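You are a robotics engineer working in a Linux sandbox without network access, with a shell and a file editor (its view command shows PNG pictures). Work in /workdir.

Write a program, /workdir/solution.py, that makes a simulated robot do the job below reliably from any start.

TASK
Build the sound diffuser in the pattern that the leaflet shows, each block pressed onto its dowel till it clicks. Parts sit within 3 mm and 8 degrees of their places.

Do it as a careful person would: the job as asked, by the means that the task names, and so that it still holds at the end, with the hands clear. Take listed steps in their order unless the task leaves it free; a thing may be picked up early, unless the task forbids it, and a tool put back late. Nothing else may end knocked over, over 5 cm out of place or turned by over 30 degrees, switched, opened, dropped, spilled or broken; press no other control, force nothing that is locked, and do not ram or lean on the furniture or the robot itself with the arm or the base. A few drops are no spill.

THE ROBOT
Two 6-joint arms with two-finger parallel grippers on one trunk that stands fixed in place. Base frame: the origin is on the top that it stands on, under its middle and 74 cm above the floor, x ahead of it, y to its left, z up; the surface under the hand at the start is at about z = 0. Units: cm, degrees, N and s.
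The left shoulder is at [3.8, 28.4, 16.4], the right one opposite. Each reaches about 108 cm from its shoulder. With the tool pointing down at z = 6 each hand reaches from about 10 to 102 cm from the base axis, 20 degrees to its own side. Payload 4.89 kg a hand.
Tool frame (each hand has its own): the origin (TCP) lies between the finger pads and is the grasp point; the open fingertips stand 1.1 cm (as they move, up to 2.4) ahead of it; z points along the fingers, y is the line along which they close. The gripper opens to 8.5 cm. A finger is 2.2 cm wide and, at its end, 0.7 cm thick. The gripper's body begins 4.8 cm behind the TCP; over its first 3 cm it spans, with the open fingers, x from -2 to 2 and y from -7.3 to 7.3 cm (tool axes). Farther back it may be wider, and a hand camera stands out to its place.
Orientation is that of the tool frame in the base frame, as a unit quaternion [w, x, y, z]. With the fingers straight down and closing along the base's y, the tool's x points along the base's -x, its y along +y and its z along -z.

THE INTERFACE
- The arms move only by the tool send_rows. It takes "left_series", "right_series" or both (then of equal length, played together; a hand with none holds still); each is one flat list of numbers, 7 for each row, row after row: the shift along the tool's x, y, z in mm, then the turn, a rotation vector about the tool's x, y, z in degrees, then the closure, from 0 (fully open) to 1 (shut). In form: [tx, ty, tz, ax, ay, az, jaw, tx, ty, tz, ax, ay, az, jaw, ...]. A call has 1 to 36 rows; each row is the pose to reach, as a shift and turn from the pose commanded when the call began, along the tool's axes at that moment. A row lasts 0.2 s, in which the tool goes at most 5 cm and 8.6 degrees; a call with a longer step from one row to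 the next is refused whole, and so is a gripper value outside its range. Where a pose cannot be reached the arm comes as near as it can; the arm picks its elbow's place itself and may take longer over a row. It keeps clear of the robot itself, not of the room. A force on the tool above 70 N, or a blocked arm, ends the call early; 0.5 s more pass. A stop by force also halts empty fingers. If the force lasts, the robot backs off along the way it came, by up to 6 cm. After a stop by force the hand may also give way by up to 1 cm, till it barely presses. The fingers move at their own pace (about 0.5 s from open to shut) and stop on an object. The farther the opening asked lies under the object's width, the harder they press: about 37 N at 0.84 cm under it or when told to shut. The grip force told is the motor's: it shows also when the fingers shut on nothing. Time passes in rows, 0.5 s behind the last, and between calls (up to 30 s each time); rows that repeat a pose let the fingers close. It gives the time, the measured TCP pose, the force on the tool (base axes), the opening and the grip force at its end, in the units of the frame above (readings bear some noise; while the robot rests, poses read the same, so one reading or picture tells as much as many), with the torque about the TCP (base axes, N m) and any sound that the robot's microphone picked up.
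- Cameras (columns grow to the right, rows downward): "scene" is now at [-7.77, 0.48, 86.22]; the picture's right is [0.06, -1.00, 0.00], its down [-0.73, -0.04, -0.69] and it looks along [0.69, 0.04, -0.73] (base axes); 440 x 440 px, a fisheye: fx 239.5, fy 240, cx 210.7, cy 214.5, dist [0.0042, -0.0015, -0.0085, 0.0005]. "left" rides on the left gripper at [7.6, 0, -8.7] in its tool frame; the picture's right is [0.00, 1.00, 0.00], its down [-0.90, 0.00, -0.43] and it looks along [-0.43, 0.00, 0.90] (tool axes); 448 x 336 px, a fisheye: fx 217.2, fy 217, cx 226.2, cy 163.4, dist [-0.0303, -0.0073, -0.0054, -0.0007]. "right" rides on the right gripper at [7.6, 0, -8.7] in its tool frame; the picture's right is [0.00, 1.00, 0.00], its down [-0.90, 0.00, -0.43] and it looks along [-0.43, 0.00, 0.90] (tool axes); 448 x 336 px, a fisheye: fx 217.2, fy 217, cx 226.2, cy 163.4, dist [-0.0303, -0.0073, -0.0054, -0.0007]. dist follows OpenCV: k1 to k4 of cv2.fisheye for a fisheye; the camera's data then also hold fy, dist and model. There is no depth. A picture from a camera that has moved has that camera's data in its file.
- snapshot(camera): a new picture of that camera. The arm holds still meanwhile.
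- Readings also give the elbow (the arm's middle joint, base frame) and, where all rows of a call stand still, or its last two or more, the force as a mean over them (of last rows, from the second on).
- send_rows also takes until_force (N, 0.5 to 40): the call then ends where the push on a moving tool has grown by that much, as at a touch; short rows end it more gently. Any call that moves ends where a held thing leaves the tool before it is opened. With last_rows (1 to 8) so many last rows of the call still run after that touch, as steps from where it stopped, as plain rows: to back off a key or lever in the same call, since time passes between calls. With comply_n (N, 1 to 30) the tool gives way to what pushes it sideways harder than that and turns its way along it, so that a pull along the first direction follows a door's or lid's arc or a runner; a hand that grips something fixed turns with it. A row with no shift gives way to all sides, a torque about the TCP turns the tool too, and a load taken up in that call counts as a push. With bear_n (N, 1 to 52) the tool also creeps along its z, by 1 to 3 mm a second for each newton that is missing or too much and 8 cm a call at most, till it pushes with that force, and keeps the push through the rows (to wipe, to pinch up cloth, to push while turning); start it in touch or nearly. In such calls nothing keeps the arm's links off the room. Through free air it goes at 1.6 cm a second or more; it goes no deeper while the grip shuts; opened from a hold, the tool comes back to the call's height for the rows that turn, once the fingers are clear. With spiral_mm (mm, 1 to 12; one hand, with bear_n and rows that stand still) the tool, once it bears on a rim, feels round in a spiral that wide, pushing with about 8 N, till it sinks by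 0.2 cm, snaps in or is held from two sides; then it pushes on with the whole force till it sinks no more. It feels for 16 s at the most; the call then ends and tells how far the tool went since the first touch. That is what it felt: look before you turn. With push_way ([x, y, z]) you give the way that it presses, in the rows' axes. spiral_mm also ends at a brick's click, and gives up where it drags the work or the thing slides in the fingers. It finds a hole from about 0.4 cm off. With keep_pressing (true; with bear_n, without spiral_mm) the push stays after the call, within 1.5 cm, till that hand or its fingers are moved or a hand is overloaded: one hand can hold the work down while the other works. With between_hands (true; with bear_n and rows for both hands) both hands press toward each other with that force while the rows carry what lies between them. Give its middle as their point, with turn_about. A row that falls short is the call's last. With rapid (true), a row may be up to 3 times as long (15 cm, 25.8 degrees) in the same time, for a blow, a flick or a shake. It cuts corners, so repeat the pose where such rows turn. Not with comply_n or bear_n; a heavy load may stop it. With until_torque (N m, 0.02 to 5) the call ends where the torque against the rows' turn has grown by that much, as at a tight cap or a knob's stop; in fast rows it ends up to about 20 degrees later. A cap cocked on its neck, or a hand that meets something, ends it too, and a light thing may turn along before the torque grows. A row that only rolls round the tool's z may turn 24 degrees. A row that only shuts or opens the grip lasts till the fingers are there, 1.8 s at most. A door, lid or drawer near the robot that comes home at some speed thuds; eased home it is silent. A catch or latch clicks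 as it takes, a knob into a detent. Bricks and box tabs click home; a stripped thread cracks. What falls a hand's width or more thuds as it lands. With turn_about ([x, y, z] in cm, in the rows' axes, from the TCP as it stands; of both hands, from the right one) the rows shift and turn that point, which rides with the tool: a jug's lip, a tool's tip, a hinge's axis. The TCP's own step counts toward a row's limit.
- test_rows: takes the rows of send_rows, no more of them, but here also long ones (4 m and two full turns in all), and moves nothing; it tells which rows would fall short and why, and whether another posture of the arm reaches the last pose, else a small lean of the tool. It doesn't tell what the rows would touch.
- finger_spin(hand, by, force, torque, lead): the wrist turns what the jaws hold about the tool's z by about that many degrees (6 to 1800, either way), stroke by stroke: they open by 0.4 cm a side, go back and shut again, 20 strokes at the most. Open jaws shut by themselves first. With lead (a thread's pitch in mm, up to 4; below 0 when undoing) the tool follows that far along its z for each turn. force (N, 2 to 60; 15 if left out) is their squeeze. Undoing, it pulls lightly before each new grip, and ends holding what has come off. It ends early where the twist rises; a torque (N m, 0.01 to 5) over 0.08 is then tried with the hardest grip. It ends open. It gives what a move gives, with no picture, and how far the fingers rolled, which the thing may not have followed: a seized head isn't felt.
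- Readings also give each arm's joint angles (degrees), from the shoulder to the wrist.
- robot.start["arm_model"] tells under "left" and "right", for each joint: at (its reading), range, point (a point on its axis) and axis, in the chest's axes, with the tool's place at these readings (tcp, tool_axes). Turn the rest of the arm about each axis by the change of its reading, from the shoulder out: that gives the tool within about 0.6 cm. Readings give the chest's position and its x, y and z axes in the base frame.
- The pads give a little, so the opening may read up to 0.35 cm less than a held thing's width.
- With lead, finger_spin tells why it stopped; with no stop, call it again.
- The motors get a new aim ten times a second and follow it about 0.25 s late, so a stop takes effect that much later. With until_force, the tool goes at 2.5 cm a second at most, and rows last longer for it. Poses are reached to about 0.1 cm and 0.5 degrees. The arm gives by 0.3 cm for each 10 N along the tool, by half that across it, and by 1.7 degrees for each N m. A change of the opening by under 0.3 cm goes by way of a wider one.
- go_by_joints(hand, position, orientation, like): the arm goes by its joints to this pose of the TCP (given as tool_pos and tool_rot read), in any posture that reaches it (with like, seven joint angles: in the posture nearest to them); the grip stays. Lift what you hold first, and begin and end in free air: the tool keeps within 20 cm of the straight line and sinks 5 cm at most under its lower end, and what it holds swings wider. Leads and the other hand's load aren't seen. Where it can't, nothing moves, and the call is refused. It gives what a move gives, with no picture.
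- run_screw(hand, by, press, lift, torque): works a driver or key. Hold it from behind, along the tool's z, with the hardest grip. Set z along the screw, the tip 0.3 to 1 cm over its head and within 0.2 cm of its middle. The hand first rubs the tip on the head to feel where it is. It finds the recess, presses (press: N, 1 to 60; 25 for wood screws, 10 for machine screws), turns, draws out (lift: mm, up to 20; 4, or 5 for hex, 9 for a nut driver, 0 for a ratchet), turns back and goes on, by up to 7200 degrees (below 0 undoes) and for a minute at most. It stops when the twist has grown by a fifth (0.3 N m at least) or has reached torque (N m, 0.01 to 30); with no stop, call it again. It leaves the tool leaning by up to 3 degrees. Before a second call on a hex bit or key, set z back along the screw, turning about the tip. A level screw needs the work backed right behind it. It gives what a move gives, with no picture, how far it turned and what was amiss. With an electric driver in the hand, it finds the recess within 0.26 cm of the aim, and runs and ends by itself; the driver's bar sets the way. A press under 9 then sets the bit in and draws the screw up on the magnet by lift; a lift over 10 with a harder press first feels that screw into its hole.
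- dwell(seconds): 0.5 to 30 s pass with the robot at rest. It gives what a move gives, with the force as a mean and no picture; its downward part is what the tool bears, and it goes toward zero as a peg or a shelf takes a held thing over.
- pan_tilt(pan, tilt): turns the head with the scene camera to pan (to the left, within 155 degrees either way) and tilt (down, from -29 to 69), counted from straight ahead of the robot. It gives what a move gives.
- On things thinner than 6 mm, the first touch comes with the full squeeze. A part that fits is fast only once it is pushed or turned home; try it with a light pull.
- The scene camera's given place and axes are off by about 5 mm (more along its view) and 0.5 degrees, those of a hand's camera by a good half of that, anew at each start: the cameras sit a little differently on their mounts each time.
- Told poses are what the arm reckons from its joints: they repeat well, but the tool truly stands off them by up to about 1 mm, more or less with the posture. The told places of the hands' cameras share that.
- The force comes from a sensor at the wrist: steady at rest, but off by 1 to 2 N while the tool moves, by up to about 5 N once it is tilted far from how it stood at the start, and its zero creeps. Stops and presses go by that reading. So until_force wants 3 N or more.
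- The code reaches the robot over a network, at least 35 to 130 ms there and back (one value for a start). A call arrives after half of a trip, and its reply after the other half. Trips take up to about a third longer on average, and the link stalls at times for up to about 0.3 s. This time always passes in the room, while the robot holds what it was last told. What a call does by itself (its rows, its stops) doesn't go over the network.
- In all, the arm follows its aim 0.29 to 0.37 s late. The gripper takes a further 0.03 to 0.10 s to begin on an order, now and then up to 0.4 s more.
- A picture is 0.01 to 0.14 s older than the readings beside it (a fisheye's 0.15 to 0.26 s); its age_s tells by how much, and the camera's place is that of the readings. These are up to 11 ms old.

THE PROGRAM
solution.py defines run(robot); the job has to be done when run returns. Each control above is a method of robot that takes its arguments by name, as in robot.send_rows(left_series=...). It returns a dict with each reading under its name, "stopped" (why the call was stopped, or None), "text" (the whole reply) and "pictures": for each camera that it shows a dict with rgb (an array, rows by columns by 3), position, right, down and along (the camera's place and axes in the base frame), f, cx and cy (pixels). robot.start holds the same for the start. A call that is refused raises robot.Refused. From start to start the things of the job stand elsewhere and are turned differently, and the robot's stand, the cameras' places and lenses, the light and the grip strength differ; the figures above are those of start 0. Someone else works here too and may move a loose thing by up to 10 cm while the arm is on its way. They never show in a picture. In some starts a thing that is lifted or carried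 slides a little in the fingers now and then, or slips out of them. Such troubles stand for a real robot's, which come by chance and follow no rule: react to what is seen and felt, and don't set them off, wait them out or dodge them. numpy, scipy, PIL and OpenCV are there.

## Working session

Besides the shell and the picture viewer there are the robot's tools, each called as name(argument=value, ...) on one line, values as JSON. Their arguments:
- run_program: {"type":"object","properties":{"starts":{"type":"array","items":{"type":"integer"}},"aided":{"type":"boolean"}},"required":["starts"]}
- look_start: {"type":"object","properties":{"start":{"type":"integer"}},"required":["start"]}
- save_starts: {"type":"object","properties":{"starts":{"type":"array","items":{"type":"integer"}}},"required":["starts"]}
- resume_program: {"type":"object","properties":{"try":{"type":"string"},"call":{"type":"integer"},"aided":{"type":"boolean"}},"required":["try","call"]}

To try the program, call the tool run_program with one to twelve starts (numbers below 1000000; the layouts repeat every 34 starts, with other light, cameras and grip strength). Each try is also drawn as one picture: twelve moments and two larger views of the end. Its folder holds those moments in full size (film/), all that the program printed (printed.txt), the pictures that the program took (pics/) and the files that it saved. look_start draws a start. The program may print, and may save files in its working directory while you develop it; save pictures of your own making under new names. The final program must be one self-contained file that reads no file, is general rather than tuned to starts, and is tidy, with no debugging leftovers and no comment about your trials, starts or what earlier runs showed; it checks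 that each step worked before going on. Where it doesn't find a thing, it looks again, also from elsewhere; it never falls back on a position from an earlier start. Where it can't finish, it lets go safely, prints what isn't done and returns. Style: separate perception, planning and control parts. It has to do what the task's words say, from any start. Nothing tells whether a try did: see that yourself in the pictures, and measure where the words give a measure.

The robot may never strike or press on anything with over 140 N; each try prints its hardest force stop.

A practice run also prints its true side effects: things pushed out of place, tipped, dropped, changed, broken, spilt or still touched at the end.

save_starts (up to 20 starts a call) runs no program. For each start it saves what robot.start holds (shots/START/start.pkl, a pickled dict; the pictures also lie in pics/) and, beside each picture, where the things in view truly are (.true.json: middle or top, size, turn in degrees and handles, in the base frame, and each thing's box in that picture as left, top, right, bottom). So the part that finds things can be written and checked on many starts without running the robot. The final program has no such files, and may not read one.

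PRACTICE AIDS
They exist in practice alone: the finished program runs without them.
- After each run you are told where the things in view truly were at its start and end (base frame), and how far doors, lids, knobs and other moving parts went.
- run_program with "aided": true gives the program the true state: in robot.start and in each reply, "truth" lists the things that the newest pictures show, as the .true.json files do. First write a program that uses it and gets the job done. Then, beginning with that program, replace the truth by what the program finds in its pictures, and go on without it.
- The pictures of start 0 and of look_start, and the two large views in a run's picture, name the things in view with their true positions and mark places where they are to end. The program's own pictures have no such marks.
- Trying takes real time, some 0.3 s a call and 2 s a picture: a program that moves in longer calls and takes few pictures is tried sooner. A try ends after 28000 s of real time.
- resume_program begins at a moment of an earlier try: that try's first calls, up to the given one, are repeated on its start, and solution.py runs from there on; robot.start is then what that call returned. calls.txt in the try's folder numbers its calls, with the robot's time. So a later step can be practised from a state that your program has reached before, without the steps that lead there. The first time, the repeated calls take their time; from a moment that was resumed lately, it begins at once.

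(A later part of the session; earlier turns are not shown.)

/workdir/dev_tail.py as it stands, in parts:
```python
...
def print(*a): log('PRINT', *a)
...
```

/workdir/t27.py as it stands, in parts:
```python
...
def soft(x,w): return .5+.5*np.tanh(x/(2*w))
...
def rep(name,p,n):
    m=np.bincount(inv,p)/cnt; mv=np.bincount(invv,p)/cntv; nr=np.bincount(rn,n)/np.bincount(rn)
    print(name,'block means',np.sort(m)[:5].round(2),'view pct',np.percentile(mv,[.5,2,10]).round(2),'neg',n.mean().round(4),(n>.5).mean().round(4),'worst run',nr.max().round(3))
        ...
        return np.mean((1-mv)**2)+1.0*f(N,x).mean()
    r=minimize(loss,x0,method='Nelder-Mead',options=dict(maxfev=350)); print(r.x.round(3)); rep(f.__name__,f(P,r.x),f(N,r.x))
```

```bash
cd /workdir && cat > t29.py <<'E'
exec(open('t27.py').read().split('def f1')[0])
def base(A):
    u,v,l,du,dv,dl=A[:,:6].T
    return soft(0.19-np.abs(v+.04),.025)*soft(l+.9,.1), soft(A[:,7]-248,2)
def g1(A,x):
    u,v,l,du,dv,dl=A[:,:6].T; b,g=base(A)
    return np.maximum(g,soft(u-x[0]*v-x[1]*l-x[2],.008)*b)*soft(dl-x[3],.03)
def g2(A,x):
    u,v,l,du,dv,dl=A[:,:6].T; b,g=base(A)
    return np.maximum(g,soft(u-x[0]*v-x[1]*l-x[2],.008)*b*soft(du-x[4]*dv-x[5],.008))*soft(dl-x[3],.03)
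def g3(A,x):
    u,v,l,du,dv,dl=A[:,:6].T; b,g=base(A)
    return np.maximum(g,soft(u-x[0]*v-x[1]*l-x[2]+x[4]*np.clip(du,0,.1),.008)*b)*soft(dl-x[3],.03)
def g4(A,x):
    u,v,l,du,dv,dl=A[:,:6].T; b,g=base(A)
    return np.maximum(g,soft(u-x[0]*v-x[1]*l-x[2]+x[4]*np.clip(dl,0,.4),.008)*b)*soft(dl-x[3],.03)
for f,x0 in ((g1,[.35,.04,.015,.1]),(g2,[.35,.04,.01,.1,.3,.015]),(g3,[.35,.04,.025,.1,.2]),(g4,[.35,.04,.025,.1,.05])):
    def loss(x):
        p=f(P,x); m=np.bincount(inv,p)/cnt
        return np.mean((1-m)**4)**.25*.3+f(N,x).mean()
    r=minimize(loss,x0,method='Nelder-Mead',options=dict(maxfev=400)); print(r.x.round(3),round(r.fun,4)); rep(f.__name__,f(P,r.x),f(N,r.x))
E
time python3 t29.py
```

```text
old block means [0.16 0.23 0.27 0.31 0.46] view pct [0.14 0.43 0.77] neg 0.0844 0.0329 worst run 0.132
[0.364 0.012 0.013 0.195] 0.0909
g1 block means [0.36 0.42 0.43 0.44 0.47] view pct [0.29 0.52 0.79] neg 0.0259 0.0088 worst run 0.051
[0.349 0.012 0.012 0.188 0.271 0.002] 0.0892
g2 block means [0.37 0.43 0.46 0.47 0.49] view pct [0.18 0.4  0.8 ] neg 0.0247 0.0092 worst run 0.048
[0.359 0.007 0.028 0.165 0.228] 0.0853
g3 block means [0.39 0.46 0.51 0.53 0.55] view pct [0.33 0.54 0.81] neg 0.026 0.0127 worst run 0.051
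[0.376 0.016 0.047 0.128 0.102] 0.0826
g4 block means [0.4  0.46 0.48 0.54 0.56] view pct [0.32 0.58 0.85] neg 0.0255 0.0134 worst run 0.054
real	0m10.258s
user	0m8.772s
sys	0m1.651s
```

```bash
cd /workdir; wc -l parts/*; cat parts/p4a_views.py
```

```text
    16 parts/p0_head.py
   151 parts/p1_geometry.py
   146 parts/p2_robot.py
   111 parts/p3_world.py
   317 parts/p4a_views.py
   381 parts/p4b_finders.py
   539 parts/p5_planning.py
   159 parts/p6_control.py
   520 parts/p7_task.py
  2340 total
# ======================================================================================
# Perception: pictures, colours and edges
# ======================================================================================
def soft(x, width):
    """A soft test for x > 0."""
    return 0.5 + 0.5 * np.tanh(x / (2 * width))


def tones(rgb):
    """Log ratios green / red and blue / green, and log brightness; shade changes only the last."""
    log = np.log(rgb + 4)
    return log[..., 1] - log[..., 0], log[..., 2] - log[..., 1], np.log(rgb.mean(-1) + 4)


LOOKS = {  # how much a pixel looks like each material, from its tones relative to those of the desk
    "cream": lambda u, v, l: soft(u - 0.35 * v + 0.08 * l - 0.025, 0.012) * soft(0.19 - np.abs(v + 0.04), 0.025) * soft(l + 0.6, 0.1),
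    "orange": lambda u, v, l: soft(-u - 0.35 * v - 0.36, 0.04) * soft(-v - 0.05, 0.04) * soft(-u - 0.17, 0.03),
    "blue": lambda u, v, l: soft(u - 0.23, 0.04) * soft(v - 0.33, 0.05) * soft(0.3 - l, 0.1),
    "black": lambda u, v, l: soft(v + 0.5 * u - 0.25 * l - 0.33, 0.035) * soft(0.62 - u - v, 0.05) * soft(-0.25 - l, 0.1),
    "desk": lambda u, v, l: soft(0.05 - np.abs(u - 0.3 * v), 0.01) * soft(0.14 - np.abs(v), 0.03) * soft(l + 1, 0.1),
    "board": lambda u, v, l: soft(0.3 * v - u - 0.045, 0.012) * soft(u + 0.2, 0.02) * soft(0.14 - np.abs(v), 0.03),
    "paper": lambda u, v, l: soft(u + v - 0.12, 0.03) * soft(0.45 - v, 0.03) * soft(l + 0.65, 0.12),
    "brass": lambda u, v, l: soft(u - v - 0.25, 0.05) * soft(u + 0.22, 0.04),
}
UNLIKE_ROBOT = ("cream", "orange")


class Lens:
    """What is learnt about one camera: how it sits on its mount, and the desk's hue in its pictures."""

    def __init__(self):
        self.error = np.zeros(6)  # shift (cm) and turn (radians), in the camera's axes
        self.hue = (-0.19, -0.34)

    def learn_hue(self, views):
        if not views:
            return
        spots = grid(np.arange(8, 70, 1.5), np.arange(-50, 50, 1.5), [0])
        u, v, _ = tones(np.concatenate([view.sample(view.smooth, spots)[view.sees(spots)] for view in views]))
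        wood = (u > -0.42) & (u < -0.03) & (v > -0.55) & (v < -0.15)
        desk = wood & (np.abs(u - np.percentile(u[wood], 68)) < 0.03)
        self.hue = (float(np.median(u[desk])), float(np.median(v[desk])))


FAR = 255


class View:
    """One fisheye picture, with the places where the robot itself is in the way."""

    def __init__(self, picture, lens, robot_spheres):
        self.lens = lens
        self.rgb = np.asarray(picture["rgb"], np.float32)
        self.smooth = cv2.GaussianBlur(self.rgb, (0, 0), 0.8)
        self._position = np.array(picture["position"], float)
        self._axes = np.array([picture["right"], picture["down"], picture["along"]], float)
        self._focal = np.array([picture["f"], picture.get("fy", picture["f"])])
        self._middle = np.array([picture["cx"], picture["cy"]])
        self._dist = np.array(picture["dist"], float)
        self._mounted, self._looks = (None,), {}
        self._reach = self._clear_reach(robot_spheres)

    def _mount(self):
        error = self.lens.error
        if self._mounted[0] is not error:
            axes = Rotation.from_rotvec(error[3:]).as_matrix().T @ self._axes
            self._mounted = error, self._position + error[:3] @ self._axes, axes
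        return self._mounted

    @property
    def eye(self):
        return self._mount()[1]

    @property
    def axes(self):
        return self._mount()[2]

    def project(self, points):
        q = (points - self.eye) @ self.axes.T
        radius = np.hypot(q[..., 0], q[..., 1]) + 1e-9
        angle = np.arctan2(radius, q[..., 2])
        a, k = np.minimum(angle, 1.4) ** 2, self._dist
        bent = angle * (1 + a * (k[0] + a * (k[1] + a * (k[2] + a * k[3]))))
        return q[..., :2] * (bent / radius)[..., None] * self._focal + self._middle

    def _clear_reach(self, spheres):
        """For each pixel, how far it sees before the robot is in the way: FAR if it isn't, 0 outside the lens circle."""
        reach, lens = np.full(self.rgb.shape[:2], FAR, np.uint8), np.zeros(self.rgb.shape[:2], np.uint8)
        cv2.circle(lens, tuple(int(c) for c in self._middle), int(0.96 * self._focal[0]), 1, -1)
        lens[[0, 1, -2, -1]], lens[:, [0, 1, -2, -1]] = 0, 0
        offsets = spheres[:, :3] - self.eye
        distance = np.linalg.norm(offsets, axis=1)
        ahead = (distance > 1.3 * spheres[:, 3]) & (offsets @ self.axes[2] > 0.1 * distance)
        sizes = 1.1 * self._focal[0] * np.arcsin(spheres[ahead, 3] / distance[ahead]) + 2
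        discs = np.column_stack([(distance - spheres[:, 3])[ahead], self.project(spheres[ahead, :3]), sizes]).astype(int)
        for near, column, row, size in sorted(discs.tolist(), reverse=True):
            cv2.circle(reach, (column, row), size, near, -1)
        return reach * lens

    @staticmethod
    def lookup(image, pixels, how=cv2.INTER_LINEAR):
        flat = pixels.reshape(-1, 2).astype(np.float32)
        padded = np.concatenate([flat, np.zeros((1024 - len(flat) % 1024, 2), np.float32)]).reshape(-1, 1024, 2)
        values = cv2.remap(image, padded, None, how).reshape((-1,) + image.shape[2:])
        return values[:len(flat)].reshape(pixels.shape[:-1] + image.shape[2:])

    def sample(self, image, points):
        return self.lookup(image, self.project(points))

    def sees(self, points, screens=(), pixels=None, before_robot=False):
        """Whether each point is in sight; one with the robot behind it counts only if that is asked for."""
        reach = self.lookup(self._reach, self.project(points) if pixels is None else pixels, cv2.INTER_NEAREST)
        seen = reach > np.linalg.norm(points - self.eye, axis=-1) if before_robot else reach == FAR
        for box in screens:
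            seen &= ~box.hides(self.eye, points, 0.15)
        return seen

    def relative_tones(self):
        u, v, l = tones(self.smooth)
        u, v = u - self.lens.hue[0], v - self.lens.hue[1]
        wood = (self._reach == FAR) & (u > -0.2) & (u < 0.05) & (np.abs(v) < 0.12)
        level = np.percentile((l - 3 * np.minimum(u, 0))[wood], 55) if wood.sum() > 2000 else 4.9
        return u, v, l - np.float32(level)

    def _brighter_than_around(self, blur, window):
        green = self.rgb[..., 1]
        around = cv2.medianBlur(green.astype(np.uint8), int(window) | 1)
        return np.log(cv2.GaussianBlur(green, (0, 0), blur) + 10) - np.log(around + np.float32(10))

    def looks(self, material):
        """Picture of how much each pixel looks like a material, from 0 to 1."""
        key = material, self.lens.hue
        if key not in self._looks:
            if material == "dowel":
                likeness = np.clip(self._brighter_than_around(1.2, 15) / 0.35, 0, 1)
            else:
                likeness = LOOKS[material](*self.relative_tones())
            if material == "cream":
                glare = soft(self.smooth[..., 0] - 248, 2) * soft(self.smooth[..., 1] - 228, 4)
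                window = np.clip(2.8 * WIDTH * self._focal[0] / max(self.eye[2] - 3, 1), 21, 201)
                likeness = np.maximum(likeness, glare) * (0.45 + 0.55 * soft(self._brighter_than_around(1.2, window) - 0.08, 0.02))
            self._looks[key] = likeness.astype(np.float32)
        return self._looks[key]


def agreement(views, material, points, screens=(), doubt=0.5):
    """How much points look like a material, as a mean over the views that see them; and in how many views."""
    total, count = np.zeros(points.shape[:-1]), np.zeros(points.shape[:-1])
    for view in views:
        pixels = view.project(points)
        rays = unit(points - view.eye)
        weight = view.sees(points, screens, pixels) * np.clip(-2.5 * rays[..., 2] - 0.9, 0.05, 1)
        total += weight * view.lookup(view.looks(material), pixels)
        count += weight
    return total / (count + doubt), count


def best_views(views, point, screens, most):
    """The nearest views that show a point."""
    around = point + 1.5 * CORNERS
    seeing = [view for view in views if view.sees(around, screens).mean() > 0.4]
    return sorted(seeing, key=lambda view: np.linalg.norm(view.eye - point))[:most]


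def screens_between(screens, eye, centre, radius):
    """Those of the screens that stand near the line of sight."""
    line = eye + np.linspace(0, 1, 24)[:, None] * (centre - eye)
    return [box for box in screens if box.distance(line).min() < radius]


@dataclass
class Outline:
    """Points on the edges of a rigid thing, each with the normals of the two faces that meet there."""
    points: np.ndarray
    first: np.ndarray
    second: np.ndarray

    @staticmethod
    def of_box(box, spacing, top_only=False):
        rows = []
        for along in range(2 if top_only else 3):
            a, b = (1 - along, 2) if along < 2 else (0, 1)
            n = max(2, int(round(2 * box.half[along] / spacing)))
            for s, t, share in grid([-1, 1], [1] if top_only else [-1, 1], (np.arange(n) + 0.5) / n):
                first, second = s * np.eye(3)[a], t * np.eye(3)[b]
                rows.append(((first + second + 0.9 * (2 * share - 1) * np.eye(3)[along]) * box.half, first, second))
        points, first, second = (np.array(column) for column in zip(*rows))
        return Outline(apply(box.T, points), first @ box.T[:3, :3].T, second @ box.T[:3, :3].T)

    @staticmethod
    def of_dowel(cell):
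        out = compass(12)
        return Outline((*PITCH * cell_offset(cell), DOWEL_EDGE) + DOWEL_RADIUS * out, out, np.tile(Z, (len(out), 1)))

    def sight(self, T, eye):
        """Points, lines of sight, the way across each edge, and the two face normals, for one pose or many."""
        back = np.swapaxes(T[..., :3, :3], -1, -2)
        points, first, second = self.points @ back + T[..., None, :3, 3], self.first @ back, self.second @ back
        rays = unit(points - eye)
        facing = -(rays * first).sum(-1), -(rays * second).sum(-1)
        across = unit(facing[0][..., None] * second - facing[1][..., None] * first)
        return points, across, (first, second), facing


@functools.lru_cache(maxsize=None)
def block_outline(colour, spacing):
    return Outline.of_box(Box(np.eye(4), np.subtract(block_size(colour), 2 * EDGE_INSET)), spacing)


def counted_faces(colour, normals, facing):
    """Faces that show their colour: the pale blocks differ from the desk only where lit from above."""
    return [(f > 0) & ((n[..., 2] > 0.7) | (colour != "cream")) for n, f in zip(normals, facing)]


def silhouette_score(views, colour, poses, screens):
    """For each pose, by how much more the inside of a block's outline has its colour than the outside."""
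    outline = block_outline(colour, 2.3)
    total, count = np.zeros(len(poses)), np.zeros(len(poses))
    for view in views:
        points, across, normals, facing = outline.sight(poses, view.eye)
        first, second = counted_faces(colour, normals, facing)
        which, edge = np.nonzero(first ^ second)
        points, outward = points[which, edge], across[which, edge] * np.where(first[which, edge], 0.55, -0.55)[:, None]
        near = screens_between(screens, view.eye, poses[0, :3, 3], 7)
        seen = view.sees(points, near, before_robot=colour in UNLIKE_ROBOT)
        looks = view.looks(colour)
        step = view.sample(looks, points - outward) - 0.8 * view.sample(looks, points + outward)
        total += np.bincount(which, seen * step, len(poses))
        count += np.bincount(which, seen, len(poses))
    return total / (count + 3)


def match_edges(view, outline, T, reach, screens, colour):
    """Looks across each visible edge for the step in the picture; gives points, ways across, offsets and trust."""
    points, across, normals, facing = outline.sight(T, view.eye)
    most, least = np.maximum(*facing), np.minimum(*facing)
    rim = least < 0
    usable = (most > 0.12) & (rim | (least > 0.2))
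    if colour == "dowel":
        usable &= facing[0] < 0.15
    usable[usable] = view.sees(points[usable], screens, before_robot=colour != "black")
    points, rim = points[usable], rim[usable]
    across = across[usable] * np.where(facing[0] > facing[1], 1, -1)[usable, None]
    pixel = np.linalg.norm(points - view.eye, axis=1) / 217
    if not len(points):
        return points, across, pixel, pixel, pixel
    n = int(np.ceil(2 * max(reach / pixel.mean(), 1.5))) + 4
    steps = np.arange(-n, n + 1) / 2
    pixels = view.project(points[:, None] + (steps * pixel[:, None])[..., None] * across[:, None])
    rgb = view.lookup(view.smooth, pixels)
    mean = ndimage.uniform_filter1d(rgb, 9, axis=1) + 12
    change = (rgb[:, 3:] - rgb[:, :-3]) / (mean[:, 3:] + mean[:, :-3]) * 2
    light = change.mean(-1)
    plain = np.linalg.norm(rgb[:, 3:] - rgb[:, :-3], axis=-1)
    strength = np.sqrt(light ** 2 + 3 * ((change - light[..., None]) ** 2).sum(-1))
    middles = (steps[3:] + steps[:-3]) / 2
    merit = strength / (strength + 0.12) * np.exp(-0.5 * (middles / (0.4 * n)) ** 2)
    if colour == "dowel":
        merit *= light < 0
    elif colour in ("orange", "blue", "black"):
        looks = view.lookup(view.looks(colour), pixels)
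        inner = ndimage.shift(looks, (0, 3), order=0, mode="nearest")[:, :-3]
        outer = ndimage.shift(looks, (0, -3), order=0, mode="nearest")[:, 3:]
        merit *= 0.25 + inner * np.where(rim[:, None], 1 - 0.7 * outer, outer)
    peak = np.zeros_like(plain, bool)
    peak[:, 1:-1] = (plain[:, 1:-1] >= plain[:, :-2]) & (plain[:, 1:-1] > plain[:, 2:])
    best = np.clip((merit * peak).argmax(1), 1, len(middles) - 2)
    rows = np.arange(len(points))
    before, at, after = (plain[rows, best + k] for k in (-1, 0, 1))
    fine = np.clip(0.5 * (after - before) / np.maximum(2 * at - before - after, 1e-6), -1, 1)
    offset = (middles[best] + fine / 2) * pixel
    found = (merit * peak)[rows, best] > 0
    return points, across, offset, found * soft(strength[rows, best] - 0.045, 0.012) * soft(at - 4, 1), pixel


@dataclass
class Fit:
    T: np.ndarray
    support: float  # share of the visible edge points that lie on an edge in the pictures
    count: int


def fit_pose(views, parts, T, freedom, reaches, screens=()):
    """Moves a model till its edges lie on those in the pictures.

    parts lists (outline, colour); freedom says how far the pose may stray along (cm) and about (degrees) its own
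    axes; screens is a list of boxes or gives one for a pose.
    """
    spread = np.concatenate([freedom[:3], np.radians(freedom[3:])])
    start, support, count = T, 0.0, 0
    radius = max(np.linalg.norm(outline.points, axis=1).max() for outline, _ in parts) + 1
    for reach in reaches:
        boxes = screens(T) if callable(screens) else screens
        rows = []
        for view in views:
            near = screens_between(boxes, view.eye, T[:3, 3], radius)
            for outline, colour in parts:
                points, across, offset, trust, pixel = match_edges(view, outline, T, reach, near, colour)
                levers = np.cross(points - T[:3, 3], across)
                rows.append(np.column_stack([across @ T[:3, :3], levers @ T[:3, :3], offset, trust, pixel]))
        rows = np.concatenate(rows) if rows else np.zeros((0, 1))
        if len(rows) < 6:
            return Fit(T, 0.0, len(rows))
        J, (offset, trust, pixel) = rows[:, :-3], rows[:, -3:].T
        D = inverse(start) @ T
        strayed = np.concatenate([D[:3, 3], np.radians(rotvec(D[:3, :3]))])
        step = np.zeros(6)
        for scale in (0.6, 0.35, 0.2, 0.2):
            misfit = (offset - J @ step) / np.maximum(scale * reach, 0.6 * pixel)
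            weight = trust / (1 + misfit ** 2) / (0.04 + 0.8 * pixel) ** 2
            step = np.linalg.solve(J.T @ (weight[:, None] * J) + np.diag(spread ** -2.0),
                                   J.T @ (weight * offset) - strayed / spread ** 2)
        T = T @ pose(Rotation.from_rotvec(step[3:]).as_matrix(), step[:3])
        support, count = float(np.mean(trust * (np.abs(offset - J @ step) < 0.05 + 0.7 * pixel))), len(rows)
    return Fit(T, support, count)
```

```bash
cd /workdir; cat parts/p4b_finders.py
```

```text
# ======================================================================================
# Perception: finding the things
# ======================================================================================
FLAT = (30, 30, 1e-3, 1e-3, 1e-3, 30)  # freedom of a thing that stands flat on the desk
LOOSE = (3, 3, 2, 25, 25, 25)
MOUNT_SPREAD = np.array([0.3, 0.3, 0.5, 0.005, 0.005, 0.005])  # how far a hand camera may sit off its told place


def plane(xs, ys, z):
    return grid(xs, ys, [z]).reshape(len(xs), len(ys), 3)


def frame_parts(world):
    parts = [(Outline.of_box(Box(pose(p=(0, 0, RIM_TOP / 2)), FRAME_SIZE), 1.2, top_only=True), None)]
    for colour in COLOURS:
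        boxes = [Box(seat(cell, c), block_size(c)) for cell, c in world.placed.items() if c == colour]
        if boxes:
            parts.append((join([Outline.of_box(box, 0.7, top_only=True) for box in boxes]), colour))
    free = [Outline.of_dowel(cell) for cell in CELLS if cell not in world.placed]
    return parts + ([(join(free), "dowel")] if free else [])


def join(outlines):
    return Outline(*(np.concatenate([getattr(o, name) for o in outlines]) for name in ("points", "first", "second")))


class Shrunk(Box):
    """A box that doesn't hide its own edges."""

    def hides(self, eye, points, grow=0.0):
        return super().hides(eye, points + 0.35 * unit(eye - points), -0.03)


def fit_frame(views, world, T, reaches, others=()):
    def screens(frame):
        return [Shrunk(box.T, 2 * box.half) for box in world.placed_boxes(frame)] + world.loose + list(others)

    return fit_pose(views, frame_parts(world), T, FLAT, reaches, screens)


def calibrate_lenses(views, world):
    """Finds how the cameras sit from pictures of the bare frame; gives the frame's pose, or None if they disagree."""
    marks = np.concatenate([[(*PITCH * cell_offset(cell), DOWEL_EDGE) for cell in CELLS],
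                            CORNERS[1::2] * FRAME_SIZE * (0.5, 0.5, 1)])
    sightings = []
    for view in views:
        if view.sees(apply(world.frame, marks)).mean() > 0.7:
            fit = max((fit_pose([view], frame_parts(world), world.frame @ pose(p=start), (3, 3, 1.5, 1.5, 1.5, 10),
                                (0.6, 0.45, 0.3, 0.2, 0.15)) for start in (0 * X, *0.6 * compass(6))), key=lambda fit: fit.support)
            seen = marks[view.sees(apply(fit.T, marks))]
            if fit.support > 0.6:
                sightings.append((view, seen, view.project(apply(fit.T, seen))))
    lenses = list(dict.fromkeys(view.lens for view in views))
    if any(sum(view.lens is lens for view, _, _ in sightings) < 2 for lens in lenses):
        return None

    def misfits(unknowns):
        for lens, error in zip(lenses, unknowns[3:].reshape(-1, 6)):
            lens.error = error * MOUNT_SPREAD
        frame = world.frame @ flat_pose(*unknowns[:3])
        pixels = [(view.project(apply(frame, seen)) - found).ravel() for view, seen, found in sightings]
        return np.concatenate([np.concatenate(pixels) / 0.7, unknowns[3:]])

    best = least_squares(misfits, np.zeros(3 + 6 * len(lenses)), loss="soft_l1").x
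    if np.sqrt(np.mean(misfits(best) ** 2)) < 1.5:
        return world.frame @ flat_pose(*best[:3])
    misfits(0 * best)
    return None


def track_frame(view, world, others=()):
    """The frame's pose from one picture, or None where it isn't about where it was."""
    fit = fit_frame([view], world, world.frame, (0.6, 0.45, 0.3, 0.2, 0.15), others)
    rivals = [fit_frame([view], world, fit.T @ pose(p=PITCH * way), (0.15,), others).support for way in compass(4)]
    return fit.T if fit.count > 40 and fit.support > max(0.5, *rivals) and gap(fit.T, world.frame)[0] < 1.5 else None


def search_frame(views, world, xs=(5, 62), ys=(-42, 42)):
    """Finds the frame by its dowels and the blocks that already sit on it."""
    step = 0.3
    xs, ys = np.arange(xs[0] - 10, xs[1] + 10, step), np.arange(ys[0] - 10, ys[1] + 10, step)
    maps = {None: ndimage.gaussian_filter(ndimage.maximum_filter(
        agreement(views, "dowel", plane(xs, ys, DOWEL_EDGE))[0], 2), 0.7)}
    maps[None] -= ndimage.uniform_filter(maps[None], 9)
    for colour in set(world.placed.values()):
        top = agreement(views, colour, plane(xs, ys, PLATE_TOP + HEIGHTS[colour]))[0]
        maps[colour] = ndimage.uniform_filter(top, 15) - 0.5 * ndimage.uniform_filter(top, 25)
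    border, found = int(10 / step), []
    for yaw in np.arange(0, 360 if world.placed else 180, 2.0):
        score = 0
        for cell in CELLS:
            i, j = border + np.round(turn(Z, yaw)[:2, :2] @ cell_offset(cell) * PITCH / step).astype(int)
            score = score + maps[world.placed.get(cell)][i:i + len(xs) - 2 * border, j:j + len(ys) - 2 * border]
        i, j = np.unravel_index(score.argmax(), score.shape)
        found.append((score[i, j], xs[border + i], ys[border + j], yaw))
    T = flat_pose(*max(found)[1:])
    near = best_views(views, T[:3, 3] + 3 * Z, [], 8)
    fit = fit_frame(near, world, T, (0.6, 0.5, 0.4, 0.3))
    if not world.placed and hanger_lead(views, fit.T, world.loose) < 0:
        fit.T = fit.T @ flat_pose(0, 0, 180)
    return fit


def hanger_lead(views, frame, screens):
    """By how much more the frame's +y side shows the brass hanger than its other side."""
    spots = apply(HANGER.T, grid([-1.7, -1, 1, 1.7], [-0.7, 0, 0.7], [0.5]))
    sides = [agreement(views, "brass", apply(frame @ flat_pose(0, 0, yaw), spots), screens)[0].mean() for yaw in (0, 180)]
    return sides[0] - sides[1]


def sheet_pose(x, y, yaw):
    return flat_pose(x, y, yaw - 90) @ pose(turn(X, SHEET_SLOPE))


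def search_sheet(views):
    """Finds the leaflet: white within its margins, dark at the chart, and no paper round it."""
    width, length = SHEET_SIZE
    side, rising = width / 2, np.linspace(1, length - 1, 8)
    white = np.concatenate([grid([-side + 0.8, side - 0.8], rising, [0]), grid(np.linspace(-19, 19, 9), [0.7, 13.6], [0])])
    dark = np.concatenate([grid([-side - 1.2, side + 1.2], rising[:4], [0]), grid(np.linspace(-19, 19, 9), [-1.2], [0]),
                           grid(CHART_AT[0] + np.array([-4, 0, 4]), CHART_AT[1] + np.array([-3, 0, 3]), [0])])
    best = np.array([55.0, 0.0, 0.0])
    for steps, counts in (((1.5, 1.5, 5), (10, 26, 3)), ((0.4, 0.4, 1), (4, 4, 4))):
        trials = best + grid(*[step * np.arange(-n, n + 1) for step, n in zip(steps, counts)])
        poses = np.array([sheet_pose(0, 0, yaw) for yaw in np.unique(trials[:, 2])])
        turned = poses[np.unique(trials[:, 2], return_inverse=True)[1], :3, :3]
        points = np.concatenate([white, dark]) @ np.swapaxes(turned, 1, 2) + (trials * (1, 1, 0))[:, None]
        paper = agreement(views, "paper", points)[0]
        score = paper[:, :len(white)].mean(1) - paper[:, len(white):].mean(1)
        best = trials[score.argmax()]
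    return sheet_pose(*best) if score.max() > 0.2 else None


def read_chart(view, sheet, screens):
    """The pattern from the leaflet's view from above, or None where this picture leaves a doubt."""
    middles = np.array([(*CHART_PITCH * cell_offset(cell), 0) for cell in CELLS])
    half = CHART_PITCH * np.array([2, 1.5]) + 0.6
    border = np.concatenate([grid(np.linspace(-0.9, 0.9, 8) * half[0], [-half[1], half[1]], [0]),
                             grid([-half[0], half[0]], np.linspace(-0.9, 0.9, 6) * half[1], [0])])
    outward = 0.4 * np.sign(border) * np.isclose(np.abs(border), (*half, 1))
    places = grid(CHART_AT[0] + np.arange(-1.6, 1.7, 0.15), CHART_AT[1] + np.arange(-1.6, 1.7, 0.15), [0])[:, None]

    def colours(points):
        return view.sample(view.smooth, apply(sheet, points))

    contrast = tones(colours(places + border + outward))[2] - tones(colours(places + border - outward))[2]
    place = places[np.minimum(contrast, 1).mean(1).argmax()]
    patches = place + middles[:, None] + grid([-0.5, 0, 0.5], [-0.5, 0, 0.5], [0])
    if np.minimum(contrast, 1).mean(1).max() < 0.6 or view.sees(apply(sheet, patches), screens).mean(1).min() < 1:
        return None
    paper = np.median(colours(place + border + 1.5 * outward), 0)
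    u, v, l = (a - b for a, b in zip(tones(np.median(colours(patches), 1)), tones(paper)))
    names = np.where(u < -0.3, "orange", np.where(u + v > 0.3, "blue", np.where(l > np.median(l[np.abs(u) < 0.15]), "cream", "black")))
    if any((names == colour).sum() != EACH for colour in COLOURS) or l[names == "cream"].min() < l[names == "black"].max() + 0.2:
        return None
    hanger = grid([-0.8, 0.8], half[1] + np.array([0.5, 1.1]), [0])
    for way in (1, -1):
        if tones(colours(place + way * hanger))[1].mean() < tones(paper)[1] - 0.25:
            return dict(zip(CELLS, (str(name) for name in names[::way])))
    return None


def search_desk(views):
    """y of the desk's right and left edges."""
    ys = np.arange(-90, 90, 0.5)
    wood = np.median(agreement(views, "desk", plane(np.arange(10, 70, 1.5), ys, 0), doubt=0.05)[0], 0)
    rise, span = np.correlate(wood, np.repeat([-1, 1], 12), "same"), int(DESK_WIDTH / 0.5)
    right = ys[(rise[:-span] - rise[span:]).argmax()]
    return right, right + DESK_WIDTH


def search_boards(views, world):
    xs, ys = np.arange(0, 75, 0.5), np.arange(-75, 75, 0.5)
    points = plane(xs, ys, BOARD_SIZE[2])
    evidence = agreement(views, "board", points)[0] - agreement(views, "desk", points)[0]
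    evidence[(world.frame_boxes()[0].distance(points) < 0.5) | (points[..., 1] < world.desk[0])] = -0.5
    local, boards = plane(np.arange(-24, 24.1, 0.5), np.arange(-24, 24.1, 0.5), 0), []
    for _ in range(2):
        found = []
        for yaw in np.arange(-90, 90, 3.0):
            kernel = Box(flat_pose(0, 0, yaw), (*BOARD_SIZE[:2], 9)).distance(local) < 0
            score = cv2.filter2D(evidence, -1, kernel / kernel.sum(), borderType=cv2.BORDER_CONSTANT)
            i, j = np.unravel_index(score.argmax(), score.shape)
            found.append((score[i, j], xs[i], ys[j], yaw))
        if max(found)[0] > 0.15:
            boards.append(Box(flat_pose(*max(found)[1:], BOARD_SIZE[2] / 2), BOARD_SIZE))
            evidence[boards[-1].distance(points) < 1] = -0.5
    return boards


@functools.lru_cache(maxsize=None)
def resting_turns(colour):
    """Ways in which a block may stand, lie or lean."""
    turns = [turn(Z, yaw) for yaw in range(0, 90, 10)]
    turns += [turn(Z, way) @ turn(X, 18) @ turn(Z, yaw) for way in range(0, 360, 45) for yaw in range(0, 90, 22)]
    turns += [turn(Z, yaw) @ turn(X, pitch) @ turn(Z, roll) for yaw in range(0, 180, 12)
              for pitch, roll in ((90, 0), (90, 18), (90, -18), (74, 0), (106, 0), (56, 0), (124, 0))]
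    return np.array(turns)


def settled(block, world):
    """A fitted pose made level, and set on the desk or a board, where it nearly is so."""
    R = block.T[:3, :3]
    up = R[:, np.abs(R[2]).argmax()]
    up = up * np.sign(up[2])
    if angle_between(up, Z) > 3.5:
        return block.T
    T = pose(turn_onto(up, Z) @ R, block.centre)
    lowest = Box(T, 2 * block.half).corners()[:, 2].min()
    floor = BOARD_SIZE[2] if world.board_edge(block.centre) < 0.5 else 0.0
    return shifted(T, (floor - lowest) * Z) if abs(floor - lowest) < 0.45 else T


def steadiness(colour, T, supports):
    """1 for a pose in which a block is borne on all sides, less where it would hover, fall over or sink in."""
    outline = apply(T, block_outline(colour, 1.1).points)
    gaps = np.min([outline[:, 2]] + [box.distance(outline) for box in supports], axis=0)
    borne = (outline[gaps < 0.55] - T[:3, 3]) @ compass(8).T
    if gaps.min() < -0.7:
        return 0.72 if gaps.min() > -1.2 else 0.4
    return 1.0 if borne.max(0, initial=-9).min() > -0.3 else 0.72


def block_fill(views, colour, T, screens):
    """Share of a block's visible faces that has its colour, and how much of them is seen."""
    normals = np.repeat(np.concatenate([np.eye(3), -np.eye(3)]), 8, axis=0)
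    spots = np.where(normals != 0, normals, np.tile(0.6 * CORNERS, (6, 1))) * np.array(block_size(colour)) / 2
    points, normals = apply(T, spots), normals @ T[:3, :3].T
    total, seen, whole = 0.0, 1e-3, 1e-2
    for view in views:
        facing = -(unit(points - view.eye) * normals).sum(-1)
        weight = counted_faces(colour, [normals], [facing - 0.2])[0] * facing
        whole += weight.sum()
        weight = weight * view.sees(points, screens, before_robot=colour in UNLIKE_ROBOT)
        total, seen = total + weight @ view.sample(view.looks(colour), points), seen + weight.sum()
    return total / seen, seen / whole


def fit_block(views, colour, T, screens, reaches=(1.0, 0.7, 0.5, 0.35, 0.25), spacing=1.1, freedom=LOOSE):
    fit = fit_pose(views, [(block_outline(colour, spacing), colour)], T, freedom, reaches, screens)
    fit.support *= min(1.0, block_fill(views, colour, fit.T, screens)[0] / 0.6) * min(1.0, fit.count / 16)
    if colour == "cream":
        fit.support *= np.clip(silhouette_score(views, colour, fit.T[None], screens)[0] / 0.3, 0, 1)
    return fit


def likeliest(fits, colour, supports):
    return max(fits, key=lambda fit: fit.support * steadiness(colour, fit.T, supports))


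def refit_block(views, colour, T, screens, supports):
    """Fits a block from a pose that is nearly right; the squat ones may rest on another face than was thought."""
    turns = [np.eye(3)] + ([turn(X, 90), turn(Y, 90)] if abs(HEIGHTS[colour] - WIDTH) < 2 else [])
    reaches, plumb = (0.8, 0.6, 0.4, 0.3, 0.25), np.abs(T[2, :3]) > 0.99999
    fits = [fit_block(views, colour, T @ pose(R), screens, reaches, 0.7) for R in turns]
    fits[0].support += 0.02
    if plumb.any():  # one that rested level most likely still does
        fits.append(fit_block(views, colour, T, screens, reaches, 0.7, np.where([*plumb, *~plumb], 0.2, LOOSE)))
        fits[-1].support += 0.06
    return likeliest(fits, colour, supports)


def locate_block(views, colour, point, screens, supports):
    """The best pose for a block of this colour round a point."""
    turns = resting_turns(colour)
    rise = np.abs(turns[:, 2]) @ (np.array(block_size(colour)) / 2)
    floor = max(0.0, point[2] - 3.6)
    poses = np.tile(np.eye(4), (len(turns), 1, 1))
    poses[:, :3, :3], poses[:, :2, 3], poses[:, 2, 3] = turns, point[:2], rise + floor + 0.4
    for step, keep in ((1.3, 40), (0.6, 14), (0.3, 6)):
        moves = np.concatenate([grid([-step, 0, step], [-step, 0, step], [0]), grid([0], [0], [-0.5, 0.6])])
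        trials = np.repeat(poses[:, None], len(moves), 1)
        trials[..., :3, 3] += moves
        scores = silhouette_score(views[:5], colour, trials.reshape(-1, 4, 4), screens).reshape(len(poses), -1)
        order = np.argsort(-scores.max(1))[:keep]
        poses = trials[order, scores.argmax(1)[order]]
        if scores.max() < 0.12:
            return Fit(poses[0], 0.0, 0)
    if colour == "cream":
        upright = [flat_pose(*xy, yaw, floor + 2) for xy in (poses[0, :2, 3], point[:2]) for yaw in (0, 30, 60)]
        poses = np.concatenate([poses[:4], upright])
    fit = likeliest([fit_block(views, colour, T, screens) for T in poses], colour, supports)
    return refit_block(views, colour, fit.T, screens, supports) if fit.support > 0.2 else fit


def could_rest(block, world, screens):
    """Whether a block may truly be there: on the desk or on something, and inside nothing."""
    things = screens + world.frame_boxes() + world.leaflet_boxes()[1:]
    core, lowest = apply(block.T, 0.5 * CORNERS * block.half), block.corners()[:, 2].min()
    outline = apply(block.T, block_outline(block.colour, 1.1).points)
    borne = lowest < BOARD_SIZE[2] + 0.9 or any(box.distance(outline).min() < 0.7 for box in things)
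    return (borne and lowest > -0.9 and world.on_desk(block.centre, -0.5)
            and all(box.distance(core).min() > 0 for box in things))


def colour_peaks(views, world, colour, region):
    """Places where the views agree on a block's colour, best first."""
    xs, ys = (np.arange(*span, 0.75) for span in region)
    layers = [(xs, ys, 3.5)]
    if world.frame is not None:
        over_frame = [axis[np.abs(axis - middle) < 15] for axis, middle in zip((xs, ys), world.frame[:2, 3])]
        tallest = max((HEIGHTS[placed] for placed in world.placed.values()), default=1.2)
        layers += [(*over_frame, z) for z in np.arange(6, tallest + 6, 2.5) if min(map(len, over_frame))]
    peaks = []
    for layer in layers:
        points = plane(*layer)
        filled = agreement(views, colour, points, world.leaflet_boxes()[:1])[0]
        score = ndimage.uniform_filter(filled, 4) - (0.7 * ndimage.uniform_filter(filled, 14) if colour == "cream" else 0)
        score = ndimage.gaussian_filter(score, 1.2) * world.on_desk(points, 0.5)
        for box in world.screens() + world.leaflet_boxes()[1:]:
            score[box.distance(points) < 0.8] = 0
        high = (score == ndimage.maximum_filter(score, 5)) & (score > (0.1 if colour == "cream" else 0.3))
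        peaks += [(value - 0.01 * point[2], *point) for value, point in zip(score[high], points[high])]
    return [np.array(peak[1:]) for peak in sorted(peaks, reverse=True)]


def search_blocks(views, world, colour, fixtures, region=((3, 80), (-76, 76))):
    """Blocks of one colour besides those that the world knows, best first; fixtures are the robot's fixed spheres."""
    def clear_of_robot(point):
        return (np.linalg.norm(fixtures[:, :3] - point, axis=1) > fixtures[:, 3] + 1.5).all()

    found = []
    for point in list(filter(clear_of_robot, colour_peaks(views, world, colour, region)))[:9]:
        screens = world.screens() + found
        near = best_views(views, point, screens, 7)
        if near and all(block.distance(point) > 0.8 for block in found):
            supports = screens + world.boards + world.frame_boxes()
            fit = locate_block(near, colour, point, screens, supports)
            block = Block(colour, fit.T, fit.support * steadiness(colour, fit.T, supports) * min(1, 0.4 + 0.3 * len(near)), near)
            if fit.support > 0.42 and clear_of_robot(block.centre) and could_rest(block, world, screens):
                block.T = settled(block, world)
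                if block.T[2, 2] < 0:
                    block.turn_ends()
                found.append(block)
    return sorted(found, key=lambda block: -block.support)


def shows_edges(view, block, screens):
    """Whether a picture shows a block's edges at its place, whatever the shade does to its colour."""
    fit = fit_pose([view], [(block_outline(block.colour, 0.7), block.colour)], block.T, LOOSE, (0.5, 0.3, 0.25), screens)
    return fit.count >= 24 and fit.support > 0.8 and gap(fit.T, block.T)[0] < 0.5


def seems_gone(view, block, screens):
    """Whether a picture shows the block's place well, but not the block."""
    fill, seen = block_fill([view], block.colour, block.T, screens)
    if seen < 0.7 or np.linalg.norm(view.eye - block.centre) > 36 or angle_between(view.eye - block.centre, Z) > 50:
        return False
    fit = fit_block([view], block.colour, block.T, screens, (0.7, 0.5, 0.3))
    misfit = fit.count >= 16 and (fit.support < 0.3 or gap(fit.T, block.T)[0] > 1.3)
    return (fill < 0.2 or misfit) and not shows_edges(view, block, screens)


def hole_contrast(view, block, end, screens):
    """By how much the middle of an end face (+1 or -1) is darker than the ring round it; None if not seen well."""
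    face = block.T @ pose(p=(0, 0, end * block.half[2]))
    ring = compass(12)
    middles = grid(np.arange(-0.3, 0.31, 0.1), np.arange(-0.3, 0.31, 0.1), [0])[:, None]
    to_eye = view.eye - face[:3, 3]
    if (angle_between(to_eye, end * face[:3, 2]) > 58 or np.linalg.norm(to_eye) > 27
            or not view.sees(apply(face, ring), screens).all()):
        return None
    light = np.log(view.smooth.mean(-1) + 4)
    inner, outer = (view.sample(light, apply(face, middles + radius * ring)) for radius in (0.22, 0.85))
    return float((np.percentile(outer, 20, axis=1) - inner.mean(1)).max())


def fit_held(view, colour, T):
    """Fits the block in the fingers, where it can only slide along the pads or swing about the line between them."""
    def fit_from(start, swing, reaches):
        return fit_pose([view], [(block_outline(colour, 0.35), colour)], start, (0.6, 0.06, 0.6, 0.6, swing, 0.6), reaches)

    best = fit_from(T, 0.6, (0.35, 0.25, 0.15, 0.1))
    for swing, pitches, lead in ((0.6, [0], 0.02), (6, [-14, 0, 14], 0.1)):
        if best.support < 0.8:
            fits = [fit_from(T @ pose(turn(Y, pitch), (x, 0, z)), swing, (0.8, 0.6, 0.4, 0.25, 0.15, 0.1))
                    for x, z, pitch in grid([-0.7, 0, 0.7], [-1.2, -0.4, 0.4], pitches)]
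            rivals = [fit for fit in fits if fit.support > best.support + lead and fit.count > 0.7 * best.count
                      and gap(fit.T, T)[0] < 2.2]
            best = max(rivals, key=lambda fit: fit.support, default=best)
    return best
```

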